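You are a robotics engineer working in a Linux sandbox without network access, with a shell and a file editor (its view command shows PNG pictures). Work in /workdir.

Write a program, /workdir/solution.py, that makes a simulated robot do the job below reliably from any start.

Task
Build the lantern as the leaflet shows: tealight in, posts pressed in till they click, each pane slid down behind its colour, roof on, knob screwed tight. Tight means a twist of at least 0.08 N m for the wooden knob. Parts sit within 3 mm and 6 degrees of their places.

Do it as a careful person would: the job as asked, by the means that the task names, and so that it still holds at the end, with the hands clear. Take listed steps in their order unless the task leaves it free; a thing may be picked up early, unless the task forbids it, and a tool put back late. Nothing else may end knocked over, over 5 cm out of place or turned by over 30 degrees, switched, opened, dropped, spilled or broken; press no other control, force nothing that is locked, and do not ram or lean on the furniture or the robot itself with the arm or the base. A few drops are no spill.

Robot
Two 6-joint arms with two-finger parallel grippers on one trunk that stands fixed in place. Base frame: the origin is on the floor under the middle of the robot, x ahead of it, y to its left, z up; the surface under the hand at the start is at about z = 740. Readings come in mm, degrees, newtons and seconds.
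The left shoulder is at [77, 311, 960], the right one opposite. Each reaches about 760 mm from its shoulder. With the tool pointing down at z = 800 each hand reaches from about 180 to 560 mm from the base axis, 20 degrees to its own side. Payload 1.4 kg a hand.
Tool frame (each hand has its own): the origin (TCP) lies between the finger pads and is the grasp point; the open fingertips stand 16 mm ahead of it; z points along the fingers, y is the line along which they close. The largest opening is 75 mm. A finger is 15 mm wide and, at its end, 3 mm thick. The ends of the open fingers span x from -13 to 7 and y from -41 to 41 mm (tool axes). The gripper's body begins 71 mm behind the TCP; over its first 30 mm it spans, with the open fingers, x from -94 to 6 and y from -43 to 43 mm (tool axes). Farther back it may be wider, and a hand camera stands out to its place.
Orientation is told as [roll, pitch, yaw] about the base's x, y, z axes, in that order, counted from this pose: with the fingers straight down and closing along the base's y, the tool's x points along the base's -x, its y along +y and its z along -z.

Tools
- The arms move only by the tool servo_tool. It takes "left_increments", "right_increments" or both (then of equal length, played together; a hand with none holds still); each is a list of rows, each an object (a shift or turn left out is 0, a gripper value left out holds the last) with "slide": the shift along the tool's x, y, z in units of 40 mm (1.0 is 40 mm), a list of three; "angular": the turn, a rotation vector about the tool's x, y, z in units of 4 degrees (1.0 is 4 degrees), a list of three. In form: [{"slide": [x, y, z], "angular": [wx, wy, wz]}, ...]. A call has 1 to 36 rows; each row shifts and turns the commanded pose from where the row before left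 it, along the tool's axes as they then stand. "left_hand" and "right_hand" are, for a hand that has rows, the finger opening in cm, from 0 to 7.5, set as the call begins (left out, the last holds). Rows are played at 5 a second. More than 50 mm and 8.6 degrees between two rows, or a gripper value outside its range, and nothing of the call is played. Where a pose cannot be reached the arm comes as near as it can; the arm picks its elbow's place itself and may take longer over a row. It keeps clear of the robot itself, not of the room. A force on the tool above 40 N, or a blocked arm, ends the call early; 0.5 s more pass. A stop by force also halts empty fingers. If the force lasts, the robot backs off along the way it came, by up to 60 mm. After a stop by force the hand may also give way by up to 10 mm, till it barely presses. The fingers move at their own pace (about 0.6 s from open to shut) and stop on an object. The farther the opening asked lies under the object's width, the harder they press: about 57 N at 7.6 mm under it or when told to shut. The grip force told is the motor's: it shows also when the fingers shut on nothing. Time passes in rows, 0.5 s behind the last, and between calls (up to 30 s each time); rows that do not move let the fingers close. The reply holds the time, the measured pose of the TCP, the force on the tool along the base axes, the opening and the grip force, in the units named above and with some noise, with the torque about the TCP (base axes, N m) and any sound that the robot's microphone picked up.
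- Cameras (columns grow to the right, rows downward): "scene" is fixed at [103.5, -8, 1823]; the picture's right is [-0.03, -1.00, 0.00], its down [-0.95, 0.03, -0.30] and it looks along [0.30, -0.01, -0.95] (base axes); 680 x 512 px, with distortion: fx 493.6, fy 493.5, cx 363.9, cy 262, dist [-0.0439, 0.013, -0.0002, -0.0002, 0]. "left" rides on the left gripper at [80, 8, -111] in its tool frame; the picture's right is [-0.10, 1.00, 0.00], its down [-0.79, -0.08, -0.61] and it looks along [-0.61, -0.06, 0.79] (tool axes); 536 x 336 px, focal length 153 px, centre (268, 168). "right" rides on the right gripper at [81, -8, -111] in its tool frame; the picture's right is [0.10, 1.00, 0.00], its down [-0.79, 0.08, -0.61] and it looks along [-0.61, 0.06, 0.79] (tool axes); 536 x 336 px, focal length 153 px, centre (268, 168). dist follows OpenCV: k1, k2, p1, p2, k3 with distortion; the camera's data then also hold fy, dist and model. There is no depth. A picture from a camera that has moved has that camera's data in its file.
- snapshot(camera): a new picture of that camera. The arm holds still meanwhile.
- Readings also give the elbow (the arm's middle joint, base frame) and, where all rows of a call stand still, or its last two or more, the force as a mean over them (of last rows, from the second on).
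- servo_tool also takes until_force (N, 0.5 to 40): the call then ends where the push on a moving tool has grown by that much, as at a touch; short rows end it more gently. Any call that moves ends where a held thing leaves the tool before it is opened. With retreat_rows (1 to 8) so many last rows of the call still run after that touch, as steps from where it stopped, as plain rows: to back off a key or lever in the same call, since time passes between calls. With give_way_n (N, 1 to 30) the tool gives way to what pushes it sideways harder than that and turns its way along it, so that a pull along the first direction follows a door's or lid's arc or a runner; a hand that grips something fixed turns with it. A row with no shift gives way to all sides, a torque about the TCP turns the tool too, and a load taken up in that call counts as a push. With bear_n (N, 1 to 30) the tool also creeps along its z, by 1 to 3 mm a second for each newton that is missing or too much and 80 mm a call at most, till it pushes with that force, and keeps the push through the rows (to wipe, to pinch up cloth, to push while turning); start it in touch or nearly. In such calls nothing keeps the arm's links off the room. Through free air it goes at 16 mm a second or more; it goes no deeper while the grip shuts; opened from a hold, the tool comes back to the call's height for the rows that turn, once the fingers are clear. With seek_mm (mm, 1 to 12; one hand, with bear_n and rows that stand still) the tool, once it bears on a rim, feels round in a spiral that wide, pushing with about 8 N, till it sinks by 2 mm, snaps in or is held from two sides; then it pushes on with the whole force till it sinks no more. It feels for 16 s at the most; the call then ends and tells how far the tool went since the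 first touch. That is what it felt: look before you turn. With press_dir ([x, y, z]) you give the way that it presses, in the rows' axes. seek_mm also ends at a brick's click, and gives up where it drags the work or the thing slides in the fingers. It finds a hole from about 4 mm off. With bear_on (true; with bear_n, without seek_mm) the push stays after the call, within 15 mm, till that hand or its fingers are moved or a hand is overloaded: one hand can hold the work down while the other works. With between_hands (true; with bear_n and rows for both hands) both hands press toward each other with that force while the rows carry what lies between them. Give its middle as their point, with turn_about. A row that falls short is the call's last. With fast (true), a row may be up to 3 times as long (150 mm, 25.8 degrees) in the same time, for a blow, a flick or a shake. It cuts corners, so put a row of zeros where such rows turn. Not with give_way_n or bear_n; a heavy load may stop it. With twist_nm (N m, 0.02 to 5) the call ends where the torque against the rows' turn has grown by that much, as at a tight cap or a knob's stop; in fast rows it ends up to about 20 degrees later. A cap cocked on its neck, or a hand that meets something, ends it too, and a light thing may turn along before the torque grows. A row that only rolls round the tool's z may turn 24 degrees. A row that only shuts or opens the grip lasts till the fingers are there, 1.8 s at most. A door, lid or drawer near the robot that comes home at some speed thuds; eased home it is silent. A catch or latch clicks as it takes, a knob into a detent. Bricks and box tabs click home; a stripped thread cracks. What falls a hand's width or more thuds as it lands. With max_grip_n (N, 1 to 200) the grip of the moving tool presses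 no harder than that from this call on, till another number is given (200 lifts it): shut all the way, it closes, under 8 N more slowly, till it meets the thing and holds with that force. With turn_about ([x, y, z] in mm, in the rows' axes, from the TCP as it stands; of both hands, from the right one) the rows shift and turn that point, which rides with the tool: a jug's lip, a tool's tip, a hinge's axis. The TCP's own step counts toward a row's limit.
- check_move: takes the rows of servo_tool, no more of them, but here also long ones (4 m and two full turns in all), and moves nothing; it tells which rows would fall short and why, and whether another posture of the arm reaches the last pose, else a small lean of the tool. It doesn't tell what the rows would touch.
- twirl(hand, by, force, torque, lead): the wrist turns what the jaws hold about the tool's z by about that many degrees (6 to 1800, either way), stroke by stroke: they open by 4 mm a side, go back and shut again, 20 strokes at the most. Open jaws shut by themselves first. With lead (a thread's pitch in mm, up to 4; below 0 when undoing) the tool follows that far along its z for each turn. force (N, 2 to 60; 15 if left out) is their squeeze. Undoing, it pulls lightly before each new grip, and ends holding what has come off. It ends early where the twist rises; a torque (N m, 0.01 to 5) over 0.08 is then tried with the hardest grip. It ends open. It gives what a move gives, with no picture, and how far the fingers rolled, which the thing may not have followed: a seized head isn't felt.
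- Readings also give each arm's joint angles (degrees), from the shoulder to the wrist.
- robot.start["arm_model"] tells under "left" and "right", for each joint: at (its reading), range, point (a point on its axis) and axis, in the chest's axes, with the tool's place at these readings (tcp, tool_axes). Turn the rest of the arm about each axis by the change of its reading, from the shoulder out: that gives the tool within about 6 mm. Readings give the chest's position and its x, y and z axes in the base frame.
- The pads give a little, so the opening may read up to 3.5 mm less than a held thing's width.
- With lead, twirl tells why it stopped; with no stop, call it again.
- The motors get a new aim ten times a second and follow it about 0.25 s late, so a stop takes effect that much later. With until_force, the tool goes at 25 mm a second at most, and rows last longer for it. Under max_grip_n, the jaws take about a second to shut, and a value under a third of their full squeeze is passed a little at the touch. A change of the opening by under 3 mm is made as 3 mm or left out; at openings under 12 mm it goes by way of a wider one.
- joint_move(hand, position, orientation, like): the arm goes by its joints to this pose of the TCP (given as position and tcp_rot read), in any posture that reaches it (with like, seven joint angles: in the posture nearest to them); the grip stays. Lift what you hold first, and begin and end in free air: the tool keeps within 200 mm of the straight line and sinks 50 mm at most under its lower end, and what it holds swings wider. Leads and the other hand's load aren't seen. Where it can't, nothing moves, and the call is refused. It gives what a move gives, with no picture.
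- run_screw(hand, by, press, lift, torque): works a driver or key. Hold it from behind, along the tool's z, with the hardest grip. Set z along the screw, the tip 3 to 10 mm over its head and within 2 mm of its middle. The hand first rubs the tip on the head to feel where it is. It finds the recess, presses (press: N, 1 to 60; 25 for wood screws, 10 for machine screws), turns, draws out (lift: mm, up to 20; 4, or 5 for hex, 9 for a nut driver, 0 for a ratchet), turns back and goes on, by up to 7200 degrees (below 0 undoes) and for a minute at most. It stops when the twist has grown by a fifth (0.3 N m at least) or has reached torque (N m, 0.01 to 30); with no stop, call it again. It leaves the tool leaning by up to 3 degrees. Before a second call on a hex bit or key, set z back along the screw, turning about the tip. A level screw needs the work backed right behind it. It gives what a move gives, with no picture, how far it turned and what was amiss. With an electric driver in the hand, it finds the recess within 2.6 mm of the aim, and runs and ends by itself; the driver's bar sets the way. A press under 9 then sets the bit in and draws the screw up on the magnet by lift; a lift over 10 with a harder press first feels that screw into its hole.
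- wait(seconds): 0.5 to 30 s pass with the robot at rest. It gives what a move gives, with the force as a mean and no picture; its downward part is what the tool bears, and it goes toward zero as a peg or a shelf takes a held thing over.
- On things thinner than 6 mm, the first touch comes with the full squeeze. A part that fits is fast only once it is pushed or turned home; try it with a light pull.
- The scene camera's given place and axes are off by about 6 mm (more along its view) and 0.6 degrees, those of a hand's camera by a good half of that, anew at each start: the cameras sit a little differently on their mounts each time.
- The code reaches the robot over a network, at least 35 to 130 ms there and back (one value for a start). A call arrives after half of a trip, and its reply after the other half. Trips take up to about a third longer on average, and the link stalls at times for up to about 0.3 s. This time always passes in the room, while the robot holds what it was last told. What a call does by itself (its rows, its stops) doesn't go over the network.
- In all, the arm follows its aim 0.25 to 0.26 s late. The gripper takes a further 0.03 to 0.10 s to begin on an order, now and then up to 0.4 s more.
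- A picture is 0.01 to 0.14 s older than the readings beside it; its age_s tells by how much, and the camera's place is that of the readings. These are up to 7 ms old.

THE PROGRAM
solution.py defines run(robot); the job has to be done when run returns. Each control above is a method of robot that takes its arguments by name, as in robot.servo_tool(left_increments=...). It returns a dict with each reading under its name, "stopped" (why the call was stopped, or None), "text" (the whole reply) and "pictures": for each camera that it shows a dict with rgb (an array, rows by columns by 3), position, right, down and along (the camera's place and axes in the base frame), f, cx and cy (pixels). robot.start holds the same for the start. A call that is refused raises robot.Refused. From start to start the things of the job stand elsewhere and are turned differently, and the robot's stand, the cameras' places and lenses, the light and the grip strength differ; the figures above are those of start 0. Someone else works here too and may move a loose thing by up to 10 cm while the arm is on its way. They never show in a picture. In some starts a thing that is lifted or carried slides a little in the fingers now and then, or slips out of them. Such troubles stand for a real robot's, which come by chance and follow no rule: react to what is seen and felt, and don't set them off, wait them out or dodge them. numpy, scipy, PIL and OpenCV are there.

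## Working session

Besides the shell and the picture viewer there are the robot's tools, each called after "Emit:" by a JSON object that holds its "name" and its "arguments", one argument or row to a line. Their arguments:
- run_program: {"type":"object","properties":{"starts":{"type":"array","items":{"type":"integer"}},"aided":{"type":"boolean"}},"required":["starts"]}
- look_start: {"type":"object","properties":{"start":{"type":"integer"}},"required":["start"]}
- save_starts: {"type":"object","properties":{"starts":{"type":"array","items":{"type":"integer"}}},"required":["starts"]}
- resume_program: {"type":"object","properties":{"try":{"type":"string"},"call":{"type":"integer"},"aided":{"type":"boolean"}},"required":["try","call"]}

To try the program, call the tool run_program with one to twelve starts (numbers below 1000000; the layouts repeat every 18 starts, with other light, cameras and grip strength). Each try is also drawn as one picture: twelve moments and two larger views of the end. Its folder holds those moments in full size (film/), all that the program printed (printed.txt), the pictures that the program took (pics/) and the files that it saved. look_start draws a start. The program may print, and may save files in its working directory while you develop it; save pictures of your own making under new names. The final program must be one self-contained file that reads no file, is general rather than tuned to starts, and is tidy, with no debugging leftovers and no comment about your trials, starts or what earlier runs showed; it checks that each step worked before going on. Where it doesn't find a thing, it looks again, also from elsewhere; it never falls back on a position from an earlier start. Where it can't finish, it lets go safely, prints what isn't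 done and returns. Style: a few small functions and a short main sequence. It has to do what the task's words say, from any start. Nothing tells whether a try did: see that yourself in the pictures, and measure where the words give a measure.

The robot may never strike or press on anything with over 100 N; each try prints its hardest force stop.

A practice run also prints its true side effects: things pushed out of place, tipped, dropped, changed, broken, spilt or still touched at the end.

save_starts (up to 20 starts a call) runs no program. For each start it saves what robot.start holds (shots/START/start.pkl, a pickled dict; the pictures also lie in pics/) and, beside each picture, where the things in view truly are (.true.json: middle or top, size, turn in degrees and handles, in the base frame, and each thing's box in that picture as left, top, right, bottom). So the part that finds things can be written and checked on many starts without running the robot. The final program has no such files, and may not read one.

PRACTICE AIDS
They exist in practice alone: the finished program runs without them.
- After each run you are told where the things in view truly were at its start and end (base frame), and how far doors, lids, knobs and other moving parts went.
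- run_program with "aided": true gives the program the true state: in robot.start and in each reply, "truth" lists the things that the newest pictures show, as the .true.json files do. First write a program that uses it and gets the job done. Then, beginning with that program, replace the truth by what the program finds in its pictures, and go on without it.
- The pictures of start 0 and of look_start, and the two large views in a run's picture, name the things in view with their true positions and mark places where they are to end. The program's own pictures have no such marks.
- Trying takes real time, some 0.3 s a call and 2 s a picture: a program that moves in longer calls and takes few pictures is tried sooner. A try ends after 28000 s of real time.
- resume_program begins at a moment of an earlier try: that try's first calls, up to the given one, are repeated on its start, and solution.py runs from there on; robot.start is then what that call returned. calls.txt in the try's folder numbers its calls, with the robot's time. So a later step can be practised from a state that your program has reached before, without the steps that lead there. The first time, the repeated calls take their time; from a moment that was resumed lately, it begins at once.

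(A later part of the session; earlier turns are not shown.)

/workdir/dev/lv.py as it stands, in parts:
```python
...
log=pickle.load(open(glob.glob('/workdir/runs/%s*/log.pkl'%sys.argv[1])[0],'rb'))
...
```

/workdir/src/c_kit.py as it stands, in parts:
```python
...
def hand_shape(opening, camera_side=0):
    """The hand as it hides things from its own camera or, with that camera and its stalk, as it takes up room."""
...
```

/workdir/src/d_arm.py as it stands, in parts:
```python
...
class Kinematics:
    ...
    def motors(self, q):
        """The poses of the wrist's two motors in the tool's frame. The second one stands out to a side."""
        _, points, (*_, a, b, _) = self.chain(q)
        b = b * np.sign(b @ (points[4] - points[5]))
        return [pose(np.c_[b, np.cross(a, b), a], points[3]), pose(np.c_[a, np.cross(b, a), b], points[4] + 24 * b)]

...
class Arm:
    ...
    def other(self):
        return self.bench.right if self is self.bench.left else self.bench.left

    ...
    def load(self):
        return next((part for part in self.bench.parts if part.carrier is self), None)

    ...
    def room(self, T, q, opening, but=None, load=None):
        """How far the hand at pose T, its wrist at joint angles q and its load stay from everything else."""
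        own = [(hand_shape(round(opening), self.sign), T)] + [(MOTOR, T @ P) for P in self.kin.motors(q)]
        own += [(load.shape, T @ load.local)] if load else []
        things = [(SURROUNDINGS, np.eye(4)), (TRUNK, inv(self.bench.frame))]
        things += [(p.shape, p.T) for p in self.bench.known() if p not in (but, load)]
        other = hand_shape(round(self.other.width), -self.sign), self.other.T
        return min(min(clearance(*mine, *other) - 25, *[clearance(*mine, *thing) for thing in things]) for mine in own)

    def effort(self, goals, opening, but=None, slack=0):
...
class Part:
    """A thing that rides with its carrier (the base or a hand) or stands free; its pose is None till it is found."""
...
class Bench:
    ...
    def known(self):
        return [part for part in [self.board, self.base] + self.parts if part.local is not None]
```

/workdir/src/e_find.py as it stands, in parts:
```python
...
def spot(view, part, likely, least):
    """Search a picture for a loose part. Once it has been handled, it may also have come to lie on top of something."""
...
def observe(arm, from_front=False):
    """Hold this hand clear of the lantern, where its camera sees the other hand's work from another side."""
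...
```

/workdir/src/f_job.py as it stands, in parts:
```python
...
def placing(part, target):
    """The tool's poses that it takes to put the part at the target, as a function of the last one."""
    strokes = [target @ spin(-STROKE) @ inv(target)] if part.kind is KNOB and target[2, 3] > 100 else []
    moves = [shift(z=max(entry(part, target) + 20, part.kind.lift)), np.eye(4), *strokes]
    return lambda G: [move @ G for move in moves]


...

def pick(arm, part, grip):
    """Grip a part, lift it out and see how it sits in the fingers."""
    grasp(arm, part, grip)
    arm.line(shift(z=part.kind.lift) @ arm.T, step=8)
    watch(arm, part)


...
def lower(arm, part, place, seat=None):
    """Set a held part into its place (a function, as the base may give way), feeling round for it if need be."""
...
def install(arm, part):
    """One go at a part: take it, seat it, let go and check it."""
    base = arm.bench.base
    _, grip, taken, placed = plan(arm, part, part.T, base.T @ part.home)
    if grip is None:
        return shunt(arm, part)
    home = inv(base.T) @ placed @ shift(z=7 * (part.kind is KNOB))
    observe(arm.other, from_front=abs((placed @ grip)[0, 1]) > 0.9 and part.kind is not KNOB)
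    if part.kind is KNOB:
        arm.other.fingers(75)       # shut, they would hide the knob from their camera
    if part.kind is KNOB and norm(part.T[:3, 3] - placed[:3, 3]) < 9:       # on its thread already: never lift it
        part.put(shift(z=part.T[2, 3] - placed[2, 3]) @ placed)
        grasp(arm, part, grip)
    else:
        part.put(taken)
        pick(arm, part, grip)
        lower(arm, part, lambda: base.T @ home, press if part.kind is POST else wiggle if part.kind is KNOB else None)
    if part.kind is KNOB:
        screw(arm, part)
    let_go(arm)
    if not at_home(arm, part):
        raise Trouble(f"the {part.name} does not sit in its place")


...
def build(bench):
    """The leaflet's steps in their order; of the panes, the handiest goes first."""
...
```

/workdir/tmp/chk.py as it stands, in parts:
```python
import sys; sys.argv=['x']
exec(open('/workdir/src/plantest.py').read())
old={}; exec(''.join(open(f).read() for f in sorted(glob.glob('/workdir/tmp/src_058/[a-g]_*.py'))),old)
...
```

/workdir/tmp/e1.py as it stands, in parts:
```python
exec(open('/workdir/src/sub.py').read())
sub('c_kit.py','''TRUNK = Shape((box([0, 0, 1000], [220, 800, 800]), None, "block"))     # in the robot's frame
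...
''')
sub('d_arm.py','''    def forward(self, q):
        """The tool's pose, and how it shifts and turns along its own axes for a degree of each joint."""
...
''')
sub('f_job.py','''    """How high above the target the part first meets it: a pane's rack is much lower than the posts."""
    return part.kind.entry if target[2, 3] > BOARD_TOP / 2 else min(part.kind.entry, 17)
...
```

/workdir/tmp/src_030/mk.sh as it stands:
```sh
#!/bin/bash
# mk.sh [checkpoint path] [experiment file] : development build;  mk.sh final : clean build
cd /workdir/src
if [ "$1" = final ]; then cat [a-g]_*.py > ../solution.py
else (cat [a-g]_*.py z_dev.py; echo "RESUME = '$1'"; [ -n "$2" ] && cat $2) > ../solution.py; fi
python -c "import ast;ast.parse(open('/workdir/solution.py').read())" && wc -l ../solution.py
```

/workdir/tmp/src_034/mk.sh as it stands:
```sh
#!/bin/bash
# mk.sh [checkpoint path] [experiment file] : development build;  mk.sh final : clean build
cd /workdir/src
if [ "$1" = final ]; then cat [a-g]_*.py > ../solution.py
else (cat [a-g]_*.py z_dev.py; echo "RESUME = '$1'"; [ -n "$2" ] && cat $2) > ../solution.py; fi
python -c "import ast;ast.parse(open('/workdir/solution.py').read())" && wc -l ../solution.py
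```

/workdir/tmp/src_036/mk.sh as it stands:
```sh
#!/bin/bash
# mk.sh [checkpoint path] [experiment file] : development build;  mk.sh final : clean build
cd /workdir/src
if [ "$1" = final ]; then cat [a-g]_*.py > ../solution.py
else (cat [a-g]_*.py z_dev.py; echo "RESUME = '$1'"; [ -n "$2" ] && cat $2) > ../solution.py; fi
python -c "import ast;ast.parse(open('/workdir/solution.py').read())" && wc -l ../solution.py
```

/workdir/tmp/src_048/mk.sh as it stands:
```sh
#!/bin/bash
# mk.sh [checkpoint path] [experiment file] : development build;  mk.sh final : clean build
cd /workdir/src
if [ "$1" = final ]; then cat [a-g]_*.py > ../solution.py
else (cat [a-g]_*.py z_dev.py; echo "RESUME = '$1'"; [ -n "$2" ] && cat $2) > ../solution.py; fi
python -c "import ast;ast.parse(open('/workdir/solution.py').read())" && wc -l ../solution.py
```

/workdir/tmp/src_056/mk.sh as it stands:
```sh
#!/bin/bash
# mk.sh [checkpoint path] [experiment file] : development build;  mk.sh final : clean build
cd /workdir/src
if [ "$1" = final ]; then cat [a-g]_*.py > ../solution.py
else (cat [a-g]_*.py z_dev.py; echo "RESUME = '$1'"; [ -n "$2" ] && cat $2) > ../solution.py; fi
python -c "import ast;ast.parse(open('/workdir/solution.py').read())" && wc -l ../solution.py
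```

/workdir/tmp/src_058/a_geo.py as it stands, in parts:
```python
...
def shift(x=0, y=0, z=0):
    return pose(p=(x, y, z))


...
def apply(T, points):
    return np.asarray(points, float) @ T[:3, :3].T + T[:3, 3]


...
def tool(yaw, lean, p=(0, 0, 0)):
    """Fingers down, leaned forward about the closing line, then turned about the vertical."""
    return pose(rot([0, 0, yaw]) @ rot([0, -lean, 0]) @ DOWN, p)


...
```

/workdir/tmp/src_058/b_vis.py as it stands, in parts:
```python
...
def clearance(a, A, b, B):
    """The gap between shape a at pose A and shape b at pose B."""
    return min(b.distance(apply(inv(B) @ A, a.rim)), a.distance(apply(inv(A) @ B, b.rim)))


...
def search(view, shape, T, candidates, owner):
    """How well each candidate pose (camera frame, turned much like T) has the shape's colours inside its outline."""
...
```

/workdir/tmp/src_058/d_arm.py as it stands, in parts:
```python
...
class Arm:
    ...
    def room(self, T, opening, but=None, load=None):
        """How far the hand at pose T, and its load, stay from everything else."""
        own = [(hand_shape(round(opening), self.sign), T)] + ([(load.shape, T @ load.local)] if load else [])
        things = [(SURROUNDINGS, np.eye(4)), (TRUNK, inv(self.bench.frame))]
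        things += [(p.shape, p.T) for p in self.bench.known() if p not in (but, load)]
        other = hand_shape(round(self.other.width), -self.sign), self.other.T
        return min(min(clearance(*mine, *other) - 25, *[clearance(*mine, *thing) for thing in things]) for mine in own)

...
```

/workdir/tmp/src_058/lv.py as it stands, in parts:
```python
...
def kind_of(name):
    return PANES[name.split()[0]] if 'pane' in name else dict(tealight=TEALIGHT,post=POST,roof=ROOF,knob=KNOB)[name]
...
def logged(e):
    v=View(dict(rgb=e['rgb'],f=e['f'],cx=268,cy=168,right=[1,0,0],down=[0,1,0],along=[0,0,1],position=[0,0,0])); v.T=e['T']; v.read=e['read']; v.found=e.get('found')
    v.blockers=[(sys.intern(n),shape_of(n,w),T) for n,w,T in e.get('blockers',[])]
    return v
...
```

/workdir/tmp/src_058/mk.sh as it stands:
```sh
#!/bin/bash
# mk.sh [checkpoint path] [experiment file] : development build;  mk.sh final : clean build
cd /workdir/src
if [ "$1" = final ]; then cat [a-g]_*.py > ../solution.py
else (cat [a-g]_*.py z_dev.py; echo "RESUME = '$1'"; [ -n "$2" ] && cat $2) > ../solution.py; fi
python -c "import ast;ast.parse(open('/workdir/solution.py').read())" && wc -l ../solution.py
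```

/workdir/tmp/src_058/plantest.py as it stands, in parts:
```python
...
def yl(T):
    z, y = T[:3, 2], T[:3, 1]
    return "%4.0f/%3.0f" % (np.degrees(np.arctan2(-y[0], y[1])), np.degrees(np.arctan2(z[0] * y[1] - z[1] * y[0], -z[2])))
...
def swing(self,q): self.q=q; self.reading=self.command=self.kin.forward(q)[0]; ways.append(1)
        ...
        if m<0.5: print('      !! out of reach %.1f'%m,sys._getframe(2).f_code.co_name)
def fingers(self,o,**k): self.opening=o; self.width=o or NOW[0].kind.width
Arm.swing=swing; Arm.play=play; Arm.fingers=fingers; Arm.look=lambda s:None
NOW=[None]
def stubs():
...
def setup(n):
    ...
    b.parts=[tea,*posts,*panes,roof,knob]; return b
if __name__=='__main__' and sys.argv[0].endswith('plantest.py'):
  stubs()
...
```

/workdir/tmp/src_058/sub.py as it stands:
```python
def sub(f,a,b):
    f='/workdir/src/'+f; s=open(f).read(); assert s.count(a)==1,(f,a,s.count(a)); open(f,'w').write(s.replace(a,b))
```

```bash
cd /workdir; tail -3 tmp/p1.txt; python - <<'E'
for f in ('src/plantest.py','tmp/old_plantest.py'):
    s=open(f).read()
    s=s.replace("self.width=o or NOW[0].kind.width","self.width=o or (NOW[0].kind.width if NOW[0] and sys._getframe(1).f_code.co_name!='observe' else 0)")
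    open(f,'w').write(s)
E
export OMP_NUM_THREADS=1; timeout 200 python src/plantest.py all 1 2>&1 | cut -c1-200
```

```text
    def fingers(self,o,**k): self.opening=o; self.width=o or NOW[0].kind.width
                                                             ^^^^^^^^^^^
AttributeError: 'NoneType' object has no attribute 'kind'

layout 1 [1 legs 1 0.00 0s]
  tealight     1.0   -0/ 25 [2 legs 4 0.03 0s] -> 2.5   -0/ 25 [ 0.  0. -4.] [4 legs 18 0.00 2s] [1 legs 1 0.00 0s]
  post         0.5   -0/ 50 [1 legs 1 0.00 0s] -> 0.5   -0/ 50 [ 44. -44.  -1.] [1 legs 1 0.00 0s]
  post         0.5   -0/ 50 [2 legs 2 0.00 0s] -> 0.5   -0/ 50 [44. 44. -1.] [1 legs 1 0.00 0s] [1 legs 1 0.00 0s]
  post         0.5   -0/ 50 [2 legs 2 0.00 0s] -> 0.5  -90/ 50 [-44. -44.  -1.] [2 legs 4 0.00 0s] [1 legs 1 0.00 0s]
  post         0.5   -0/ 50 [2 legs 2 0.00 0s] -> 0.5   -0/ 50 [-44.  44.  -1.] [1 legs 1 0.00 0s] [2 legs 2 0.00 0s] [1 legs 1 0.00 0s]
  red pane     0.6   90/ 35 [1 legs 1 0.00 0s] -> 0.7   90/ 35 [-44.   0.   0.] [2 legs 9 0.00 1s] [1 legs 1 0.00 0s]
  green pane   1.0   90/ 43 [2 legs 2 0.00 0s] -> 0.7   -0/ 43 [ 0. 44.  0.] [4 legs 18 0.00 4s]
  blue pane    0.6   90/ 35 [2 legs 3 0.00 1s] -> 0.7   -0/ 35 [ -0. -44.   0.] [2 legs 2 0.08 0s] [1 legs 1 0.00 0s]
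  yellow pane  0.5   90/ 57 [2 legs 3 0.00 0s] -> 0.9   90/ 57 [44.  0.  0.] [2 legs 5 0.00 1s] [1 legs 1 0.00 0s]
  roof         0.5    8/ 50 [1 legs 1 0.07 0s] -> 0.5   -0/ 50 [ 0.  0. 94.] [2 legs 6 0.00 1s]
  knob         2.6   90/-15 [2 legs 3 0.04 0s] -> 0.7   15/ 75 [  0.   0. 148.] [2 legs 2 0.00 0s] [1 legs 1 0.03 0s]
  16s
```

```bash
cd /workdir; export OMP_NUM_THREADS=1; (timeout 560 python src/plantest.py all $(seq 0 17) > tmp/p1.txt 2>&1 &) ; timeout 560 python tmp/old_plantest.py all $(seq 0 17) > tmp/p2.txt 2>&1; while pgrep -f "src/plantest.py" >/dev/null; do sleep 3; done; for k in 1 2; do sed 's/ \[[0-9] legs[^]]*\]//g' tmp/p$k.txt | grep -v '^  [0-9]*s$' > tmp/k$k.txt; grep '^  [0-9]*s$' tmp/p$k.txt | tr '\n' ' '; echo; done; diff tmp/k2.txt tmp/k1.txt | cut -c1-170; grep -c FAILED tmp/k?.txt
```

```text
  14s   15s   15s   15s   27s   27s   28s   16s   14s   16s   15s   13s   14s   14s   14s   28s   14s   14s 
  10s   10s   10s   10s   18s   18s   17s   9s   10s   11s   10s   10s   10s   10s   10s   19s   9s   10s 
6c6
<   post         0.5   -0/ 50 -> 0.5   -0/ 50 [-44. -44.  -1.]
---
>   post         0.5   -0/ 50 -> 0.5  -90/ 50 [-44. -44.  -1.]
19c19
<   post         0.5   -0/ 50 -> 0.5   -0/ 50 [-44. -44.  -1.]
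---
>   post         0.5   -0/ 50 -> 0.5  -90/ 50 [-44. -44.  -1.]
32c32
<   post         0.5   -0/ 50 -> 0.5   -0/ 50 [-44. -44.  -1.]
---
>   post         0.5   -0/ 50 -> 0.5  -90/ 50 [-44. -44.  -1.]
45c45
<   post         0.5   -0/ 50 -> 0.5   -0/ 50 [-44. -44.  -1.]
---
>   post         0.5   -0/ 50 -> 0.5  -90/ 50 [-44. -44.  -1.]
58c58
<   post         0.5   -0/ 50 -> 0.5   -0/ 50 [-44. -44.  -1.]
---
>   post         0.5   -0/ 50 -> 0.5  -90/ 50 [-44. -44.  -1.]
72c72
<   post         0.5   -0/ 50 -> 0.5   -0/ 50 [-44. -44.  -1.]
---
>   post         0.5   -0/ 50 -> 0.5  -90/ 50 [-44. -44.  -1.]
86c86
<   post         0.5   -0/ 50 -> 0.5   -0/ 50 [-44. -44.  -1.]
---
>   post         0.5   -0/ 50 -> 0.5  -90/ 50 [-44. -44.  -1.]
94c94
<   knob         2.4   75/-30 -> 0.9   30/ 60 [  0.   0. 148.]
---
>   knob         2.4   75/-30 -> 0.9   15/ 60 [  0.   0. 148.]
100c100
<   post         0.5   -0/ 50 -> 0.5   -0/ 50 [-44. -44.  -1.]
---
>   post         0.5   -0/ 50 -> 0.5  -90/ 50 [-44. -44.  -1.]
104c104,105
<   green pane   1.2  -90/ 35 -> 0.7   -0/ 35 [ 0. 44.  0.]
---
>   green pane   1.2  -90/ 35 -> 0.7   -0/ 35 [ 0. 44.  0.]the left arm finds no free way; trying again
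> 
113c114
<   post         0.5   -0/ 50 -> 0.5   -0/ 50 [-44. -44.  -1.]
---
>   post         0.5   -0/ 50 -> 0.5  -90/ 50 [-44. -44.  -1.]
126c127
<   post         0.5   -0/ 50 -> 0.5   -0/ 50 [-44. -44.  -1.]
---
>   post         0.5   -0/ 50 -> 0.5  -90/ 50 [-44. -44.  -1.]
139c140
<   post         0.5   -0/ 50 -> 0.5   -0/ 50 [-44. -44.  -1.]
---
>   post         0.5   -0/ 50 -> 0.5  -90/ 50 [-44. -44.  -1.]
152c153
<   post         0.5   -0/ 50 -> 0.5   -0/ 50 [-44. -44.  -1.]
---
>   post         0.5   -0/ 50 -> 0.5  -90/ 50 [-44. -44.  -1.]
159c160
<   knob         2.5  116/-30 -> 0.9   30/ 60 [  0.   0. 148.]
---
>   knob         2.5  116/-30 -> 0.9   15/ 60 [  0.   0. 148.]
165c166
<   post         0.5   -0/ 50 -> 0.5   -0/ 50 [-44. -44.  -1.]
---
>   post         0.5   -0/ 50 -> 0.5  -90/ 50 [-44. -44.  -1.]
178c179
<   post         0.5   -0/ 50 -> 0.5   -0/ 50 [-44. -44.  -1.]
---
>   post         0.5   -0/ 50 -> 0.5  -90/ 50 [-44. -44.  -1.]
191c192
<   post         0.5   -0/ 50 -> 0.5   -0/ 50 [-44. -44.  -1.]
---
>   post         0.5   -0/ 50 -> 0.5  -90/ 50 [-44. -44.  -1.]
204c205
<   post         0.5   -0/ 50 -> 0.5   -0/ 50 [-44. -44.  -1.]
---
>   post         0.5   -0/ 50 -> 0.5  -90/ 50 [-44. -44.  -1.]
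218c219
<   post         0.5   -0/ 50 -> 0.5   -0/ 50 [-44. -44.  -1.]
---
>   post         0.5   -0/ 50 -> 0.5  -90/ 50 [-44. -44.  -1.]
231c232
<   post         0.5   -0/ 50 -> 0.5   -0/ 50 [-44. -44.  -1.]
---
>   post         0.5   -0/ 50 -> 0.5  -90/ 50 [-44. -44.  -1.]
tmp/k1.txt:0
tmp/k2.txt:0
```

```bash
cd /workdir; grep -h "plan post" runs/05[78]*/printed.txt | sed 's/.*plan post [0-9.]* //; s/ cpu.*//' | awk '{printf "%d -> %d\n", ($2>0?$2+15:$2-15)/30, ($7>0?$7+15:$7-15)/30}' | sort | uniq -c; cat > tmp/dbg.py <<'E'
import sys; sys.argv=['x']
exec(open('/workdir/src/plantest.py').read())
stubs()
def why(self,T,q,opening,but=None,load=None):
    own=[('hand',hand_shape(round(opening), self.sign), T)]+[('motor%d'%k,MOTOR,T@P) for k,P in enumerate(self.kin.motors(q))]
    things=[('surr',SURROUNDINGS, np.eye(4),0),('trunk',TRUNK, inv(self.bench.frame),0),('other',hand_shape(round(self.other.width), -self.sign), self.other.T,25)]+[(p.name,p.shape,p.T,0) for p in self.bench.known() if p not in (but,load)]
    return sorted((round(clearance(s,P,t,Q)-m,1),a,b) for a,s,P in own for b,t,Q,m in things)[:2]
tr=Arm.travel; sc=Arm.scout; W=[]
def scout(arm,stops):
    r=sc(arm,stops); W.append(r); return r
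def travel(arm,goal):
    W.clear()
    try: tr(arm,goal)
    except Trouble:
        print('\nFROM',arm.T[:3,3],yl(arm.T),why(arm,arm.T,arm.q,arm.width),'TO',goal[:3,3],yl(goal),why(arm,goal,arm.aim(goal)[1],arm.width))
        for stops,stretch,path,lack in sorted(W,key=lambda w:w[-1].max())[:4]:
            T=path[lack.argmax()]; print(len(stops),'%.2f'%lack.max(),T[:3,3],yl(T),why(arm,T,arm.aim(T)[1],arm.width))
        raise
Arm.travel=travel; Arm.scout=scout
if __name__=='__main__':
    b=setup(7)
    for arm in b.left,b.right: arm.swing(arm.aim(tool(10*arm.sign,30,(-70,200*arm.sign,190)))[1])
    build(b)
    p=b.parts[3]; G=p.home@POST.grips[0]; observe(b.right)
    for o in b.parts[3:]: o.put(shift(z=900))
    for g in placing(p,p.home)(G): print(why(b.left,g,b.left.aim(g)[1],30,p))
E
python tmp/dbg.py 2>&1 | sed 's/ \[[0-9] legs[^]]*\]//g; s/np.float64//g' | cut -c1-260
```

```text
      5 0 -> -3
     91 0 -> 0

  tealight     1.0   20/ 25 -> 2.5   -0/ 25 [ 0.  0. -4.]
  post         0.5   -0/ 50 -> 0.5   -0/ 50 [ 44. -44.  -1.]
  post         0.5   -0/ 50 -> 0.5   -0/ 50 [44. 44. -1.]
  post         0.5   -0/ 50 -> 0.5  -90/ 50 [-44. -44.  -1.]
  post         0.5   -0/ 50 -> 0.5   -0/ 50 [-44.  44.  -1.]
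  red pane     1.0   90/ 35 -> 0.7   90/ 35 [-44.   0.   0.]
  blue pane    1.7   90/ 35 -> 0.7   -0/ 35 [ -0. -44.   0.]
  green pane   1.2  -90/ 35 -> 0.7   -0/ 35 [ 0. 44.  0.]
FROM [-70. 190. 200.]  -65/ 56 [((27.6), 'hand', 'other'), (35.0, 'motor0', 'other')] TO [-215.   80.  200.]  -78/ 56 [((2.5), 'hand', 'other'), ((23.3), 'motor1', 'other')]
4 0.70 [-223.5   86.4  221. ]  -77/ 56 [((1.6), 'hand', 'other'), ((34.0), 'motor0', 'trunk')]
4 0.71 [-138.6  130.7  243.1]  -70/ 55 [((5.8), 'hand', 'other'), (35.0, 'motor0', 'other')]
3 0.83 [-218.5   98.5  239. ]  -75/ 55 [((1.6), 'hand', 'other'), ((34.3), 'motor0', 'trunk')]
5 0.84 [-263.6   36.4  271. ]  -77/ 56 [((3.2), 'motor0', 'trunk'), ((26.0), 'hand', 'trunk')]
the left arm finds no free way; trying again

  yellow pane  0.6   90/ 57 -> 0.9   90/ 57 [44.  0.  0.]
  roof         0.5    4/ 50 -> 0.5   -0/ 50 [ 0.  0. 94.]
  knob         2.1   23/ -2 -> 0.9   15/ 88 [  0.   0. 148.][((0.7), 'motor1', 'other'), ((30.4), 'hand', 'other')]
[((2.2), 'motor1', 'other'), (35.0, 'hand', 'other')]
```

```bash
cd /workdir; cat > tmp/e2.py <<'E'
exec(open('/workdir/src/sub.py').read())
sub('d_arm.py','''        own = [(hand_shape(round(opening), self.sign), T)] + [(MOTOR, T @ P) for P in self.kin.motors(q)]
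        own += [(load.shape, T @ load.local)] if load else []
''','''        own = [(hand_shape(round(opening), self.sign), T)] + ([(load.shape, T @ load.local)] if load else [])
        wrist = [(MOTOR, T @ P) for P in self.kin.motors(q)]
''')
sub('d_arm.py','''        return min(min(clearance(*mine, *other) - 25, *[clearance(*mine, *thing) for thing in things]) for mine in own)
''','''        return min([clearance(*mine, *other) - 25 for mine in own]
                   + [clearance(*mine, *thing) for mine in own + wrist for thing in things])
''')
sub('f_job.py','''    observe(arm.other, from_front=abs((placed @ grip)[0, 1]) > 0.9 and part.kind is not KNOB)
    if part.kind is KNOB:
''','''    if part.kind is KNOB:
''')
sub('f_job.py','''        pick(arm, part, grip)
        lower(arm, part, lambda: base.T @ home,''','''        pick(arm, part, grip)
        observe(arm.other, from_front=abs((placed @ grip)[0, 1]) > 0.9 and part.kind is not KNOB)
        lower(arm, part, lambda: base.T @ home,''')
E
python tmp/e2.py; export OMP_NUM_THREADS=1; (timeout 560 python src/plantest.py all $(seq 0 8) > tmp/p1.txt 2>&1 &) ; timeout 560 python src/plantest.py all $(seq 9 17) > tmp/p3.txt 2>&1; while pgrep -f "src/plantest.py" >/dev/null; do sleep 3; done; cat tmp/p1.txt tmp/p3.txt | sed 's/ \[[0-9] legs[^]]*\]//g' | grep -v '^  [0-9]*s$' > tmp/k1.txt; diff tmp/k2.txt tmp/k1.txt | cut -c1-170; cat tmp/p1.txt tmp/p3.txt | grep -o '[0-9] legs [0-9]* [0-9.]*' | awk '{print $4}' | sort | uniq -c | tail -8;  grep -o '[0-9] legs [0-9]* [0-9.]*' tmp/p2.txt | awk '{print $4}' | sort | uniq -c | tail -8
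```

```text
      6 0.03
      4 0.04
      2 0.05
      5 0.06
     14 0.07
     22 0.08
      9 0.09
      1 0.10
      4 0.04
      2 0.05
      5 0.06
     14 0.07
     22 0.08
      9 0.09
      1 0.10
      1 0.42
```

```bash
cd /workdir; for f in $(grep -l "left the tool\|not in the fingers" runs/0[3-6]*/printed.txt); do echo "$f: $(awk '/=====/{p=$4" "$5} /left the tool|not in the fingers/{printf "%s; ", p} /DROP/{printf "(staged) "} /Stopped|is built|enough$/{printf "| %s", substr($0,1,30)}' $f)"; done | sed 's#runs/##; s#/printed.txt##' | cut -c1-200; ls runs | grep -c '^0[3-6]'
```

```text
036_start52: post 3; post 3; | Stopped, as the post could not
037_start52: post 3; | The lantern is built.
044_start80: post 2; | Stopped, as the post could not
046_start105: (staged) post 2; | Stopped, as the post could not
046_start107: tealight 0; tealight 0; (staged) (staged) | RuntimeError: enough
047_start102: (staged) post 1; (staged) | RuntimeError: enough
047_start110: (staged) post 1; post 1; post 1; | Stopped, as the post could not
056_start120: (staged) knob 10; knob 10; | Stopped, as the knob could not
056_start121: (staged) knob 10; knob 10; | Stopped, as the knob could not
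057_start200: roof 9; | The lantern is built.
184
```

```bash
cd /workdir; cat > tmp/sinktest.py <<'E'
import sys,re,time; half=int(sys.argv[1]); sys.argv=['x']
exec(open('/workdir/src/lv.py').read())
src=open('/workdir/src/e_find.py').read()
m0=match; got=[]
def match(*a): r=m0(*a); got.append(r); return r
for d in sorted(glob.glob('/workdir/runs/04[4-7]*')+glob.glob('/workdir/runs/05[4-6]*'))[half::2]:
    txt=open(d+'/printed.txt').read()
    if not glob.glob(d+'/log.pkl') or not re.search('spot (post|knob|tealight|roof).*\n(.*\n)*.*trying again',txt) and 'DROP' not in txt: continue
    L=pickle.load(open(d+'/log.pkl','rb')); n=0; after=False
    b0=[np.array(t['centre'])-[57,-160,29] for e in L[6:12] for t in e['truth'] or [] if t['name']=='blue glass pane']
    if not b0: continue
    for l in txt.split('\n'):
        after|='trying again' in l
        m=re.search(r'spot (post|knob|tealight|roof) (\d+) True \[(.*?)\]',l)
        if m and after and n<6:
            name,i=m[1],int(m[2]); e=L[i]; v=logged(e); k=kind_of(name); n+=1
            v.blockers=[b for b in v.blockers if not (b[0]==name and (name!='post' or abs((v.T@b[2])[2,2])<.5))]
            p=Part(name,k.shape,None,k); p.source=np.eye(4); got.clear(); spot(v,p,[],.3)
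            def ok(T,lift): return all(clearance(k.shape, shift(z=lift) @ T, s, v.T @ P) > -2 for o, s, P in v.blockers)
            res=[max([g for g in got if ok(g[1],lift)],key=first,default=None) for lift in (9,4)]
            tr=[np.array(t['centre'])-b0[0] for t in e['truth'] if name in t['name'] and 'centre' in t]
            def show(r):
                if r is None: return 'none'
                mid=apply(r[1],k.shape.middle); return '%.2f err %s'%(r[0],min([mid-t for t in tr],key=norm,default='?'))
            print('SAME' if res[0] is res[1] else 'DIFF',d[-12:],name,i,show(res[0]),'=>',show(res[1]),flush=True)
E
export OMP_NUM_THREADS=1; (timeout 560 python tmp/sinktest.py 0 > tmp/k1.txt 2>&1 &); timeout 560 python tmp/sinktest.py 1 > tmp/k3.txt 2>&1; while pgrep -f sinktest >/dev/null; do sleep 3; done; cat tmp/k1.txt tmp/k3.txt | grep -c SAME; cat tmp/k1.txt tmp/k3.txt | grep -v SAME | cut -c1-150
```

```text
221
DIFF /044_start76 post 50 0.56 err [  2.6 -38.7  -5.7] => none
DIFF /044_start76 post 51 0.65 err [ 15.6   6.7 -11.5] => none
DIFF /044_start86 post 40 0.61 err [ 51.5  -4.6 -56.5] => 0.59 err [ 44.5  -2.7 -39.4]
DIFF 046_start100 post 51 0.64 err [34.6 -2.4 -2.1] => 0.39 err [ -4.3 -66.7  10.8]
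DIFF 046_start102 knob 28 0.82 err [ 5.   2.3 -7.4] => 0.82 err [ 1.9  1.6 -2.4]
DIFF 046_start106 post 51 0.60 err [-61.  -85.1 -39. ] => none
DIFF 046_start106 post 53 0.67 err [-69.9 -78.8 -34.7] => none
DIFF 047_start100 post 58 0.75 err [ 2.2 -2.8 -6.2] => 0.25 err [-43.4 -48.7   3.7]
DIFF 047_start104 post 32 0.64 err [ 64.8 -22.3 -54.7] => 0.57 err [ 36.6 -14.6 -41.4]
DIFF 047_start111 post 50 0.60 err [ 39.1   0.9 -38.3] => 0.48 err [ 58.6  -0.2 -37.2]
DIFF 047_start111 post 51 0.70 err [-67.6  30.4 -36.1] => none
DIFF 054_start203 knob 85 0.52 err [199.2 212.3  36.4] => 0.44 err [201.3 212.1  33.6]
DIFF 054_start203 knob 86 0.55 err [205.2 210.9  30.6] => 0.43 err [213.5 206.8  35.4]
DIFF 054_start203 knob 90 0.55 err [204.9 210.8  31.9] => 0.46 err [212.3 206.8  37.8]
DIFF 054_start203 knob 92 0.48 err [202.1 220.2  37.5] => 0.39 err [204.6 212.8  33.9]
DIFF 056_start119 knob 126 0.53 err [270.  195.8  14. ] => 0.43 err [266.1 247.   21.9]
DIFF 056_start119 knob 130 0.49 err [272.8 348.1  18.6] => 0.46 err [276.5 348.   15.5]
DIFF 056_start119 knob 134 0.33 err [164.8 103.8   9.5] => 0.32 err [161.1 109.8  17.8]
DIFF /044_start79 knob 29 none => 0.84 err [-0.6  1.7  0.7]
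DIFF /044_start85 post 51 0.79 err [ -55.2 -121.1    0.5] => none
DIFF /044_start87 knob 29 0.83 err [ 0.3  1.7 -0.4] => 0.86 err [-0.8  1.7  1.7]
DIFF 046_start103 post 61 0.72 err [-0.6 -6.7 -7.6] => 0.62 err [ -7.5 -24.4  -5.9]
DIFF 046_start105 post 40 0.51 err [-38.8   2.5  15.3] => 0.41 err [-11.8  18.5  10.1]
DIFF 046_start105 post 41 0.78 err [ 31.3  20.1 -14.8] => 0.64 err [  4.5 -29.5   0.3]
DIFF 047_start102 knob 28 0.83 err [ 4.8  2.2 -6.3] => 0.81 err [ 1.6  1.5 -1.4]
DIFF 047_start102 post 30 0.68 err [ 53.1  -1.8 -54. ] => 0.60 err [ 38.2  -1.  -43.2]
DIFF 047_start110 post 36 0.77 err [  5.3  -6.8 -10.5] => 0.76 err [-44.1  -8.7  -5.3]
DIFF 056_start114 knob 139 0.51 err [-133.5  276.   740.1] => 0.46 err [-151.5  405.   756.5]
DIFF 056_start118 knob 120 0.50 err [-185.3  -15.2   16.9] => none
DIFF 056_start200 knob 129 0.40 err [-299.9  283.6  755.5] => 0.37 err [-300.9  289.1  756.7]
DIFF 056_start200 knob 140 0.64 err [-306.2 -175.1  756.4] => none
```

```bash
cd /workdir/src; ./mk.sh
```

```text
1542 ../solution.py
```

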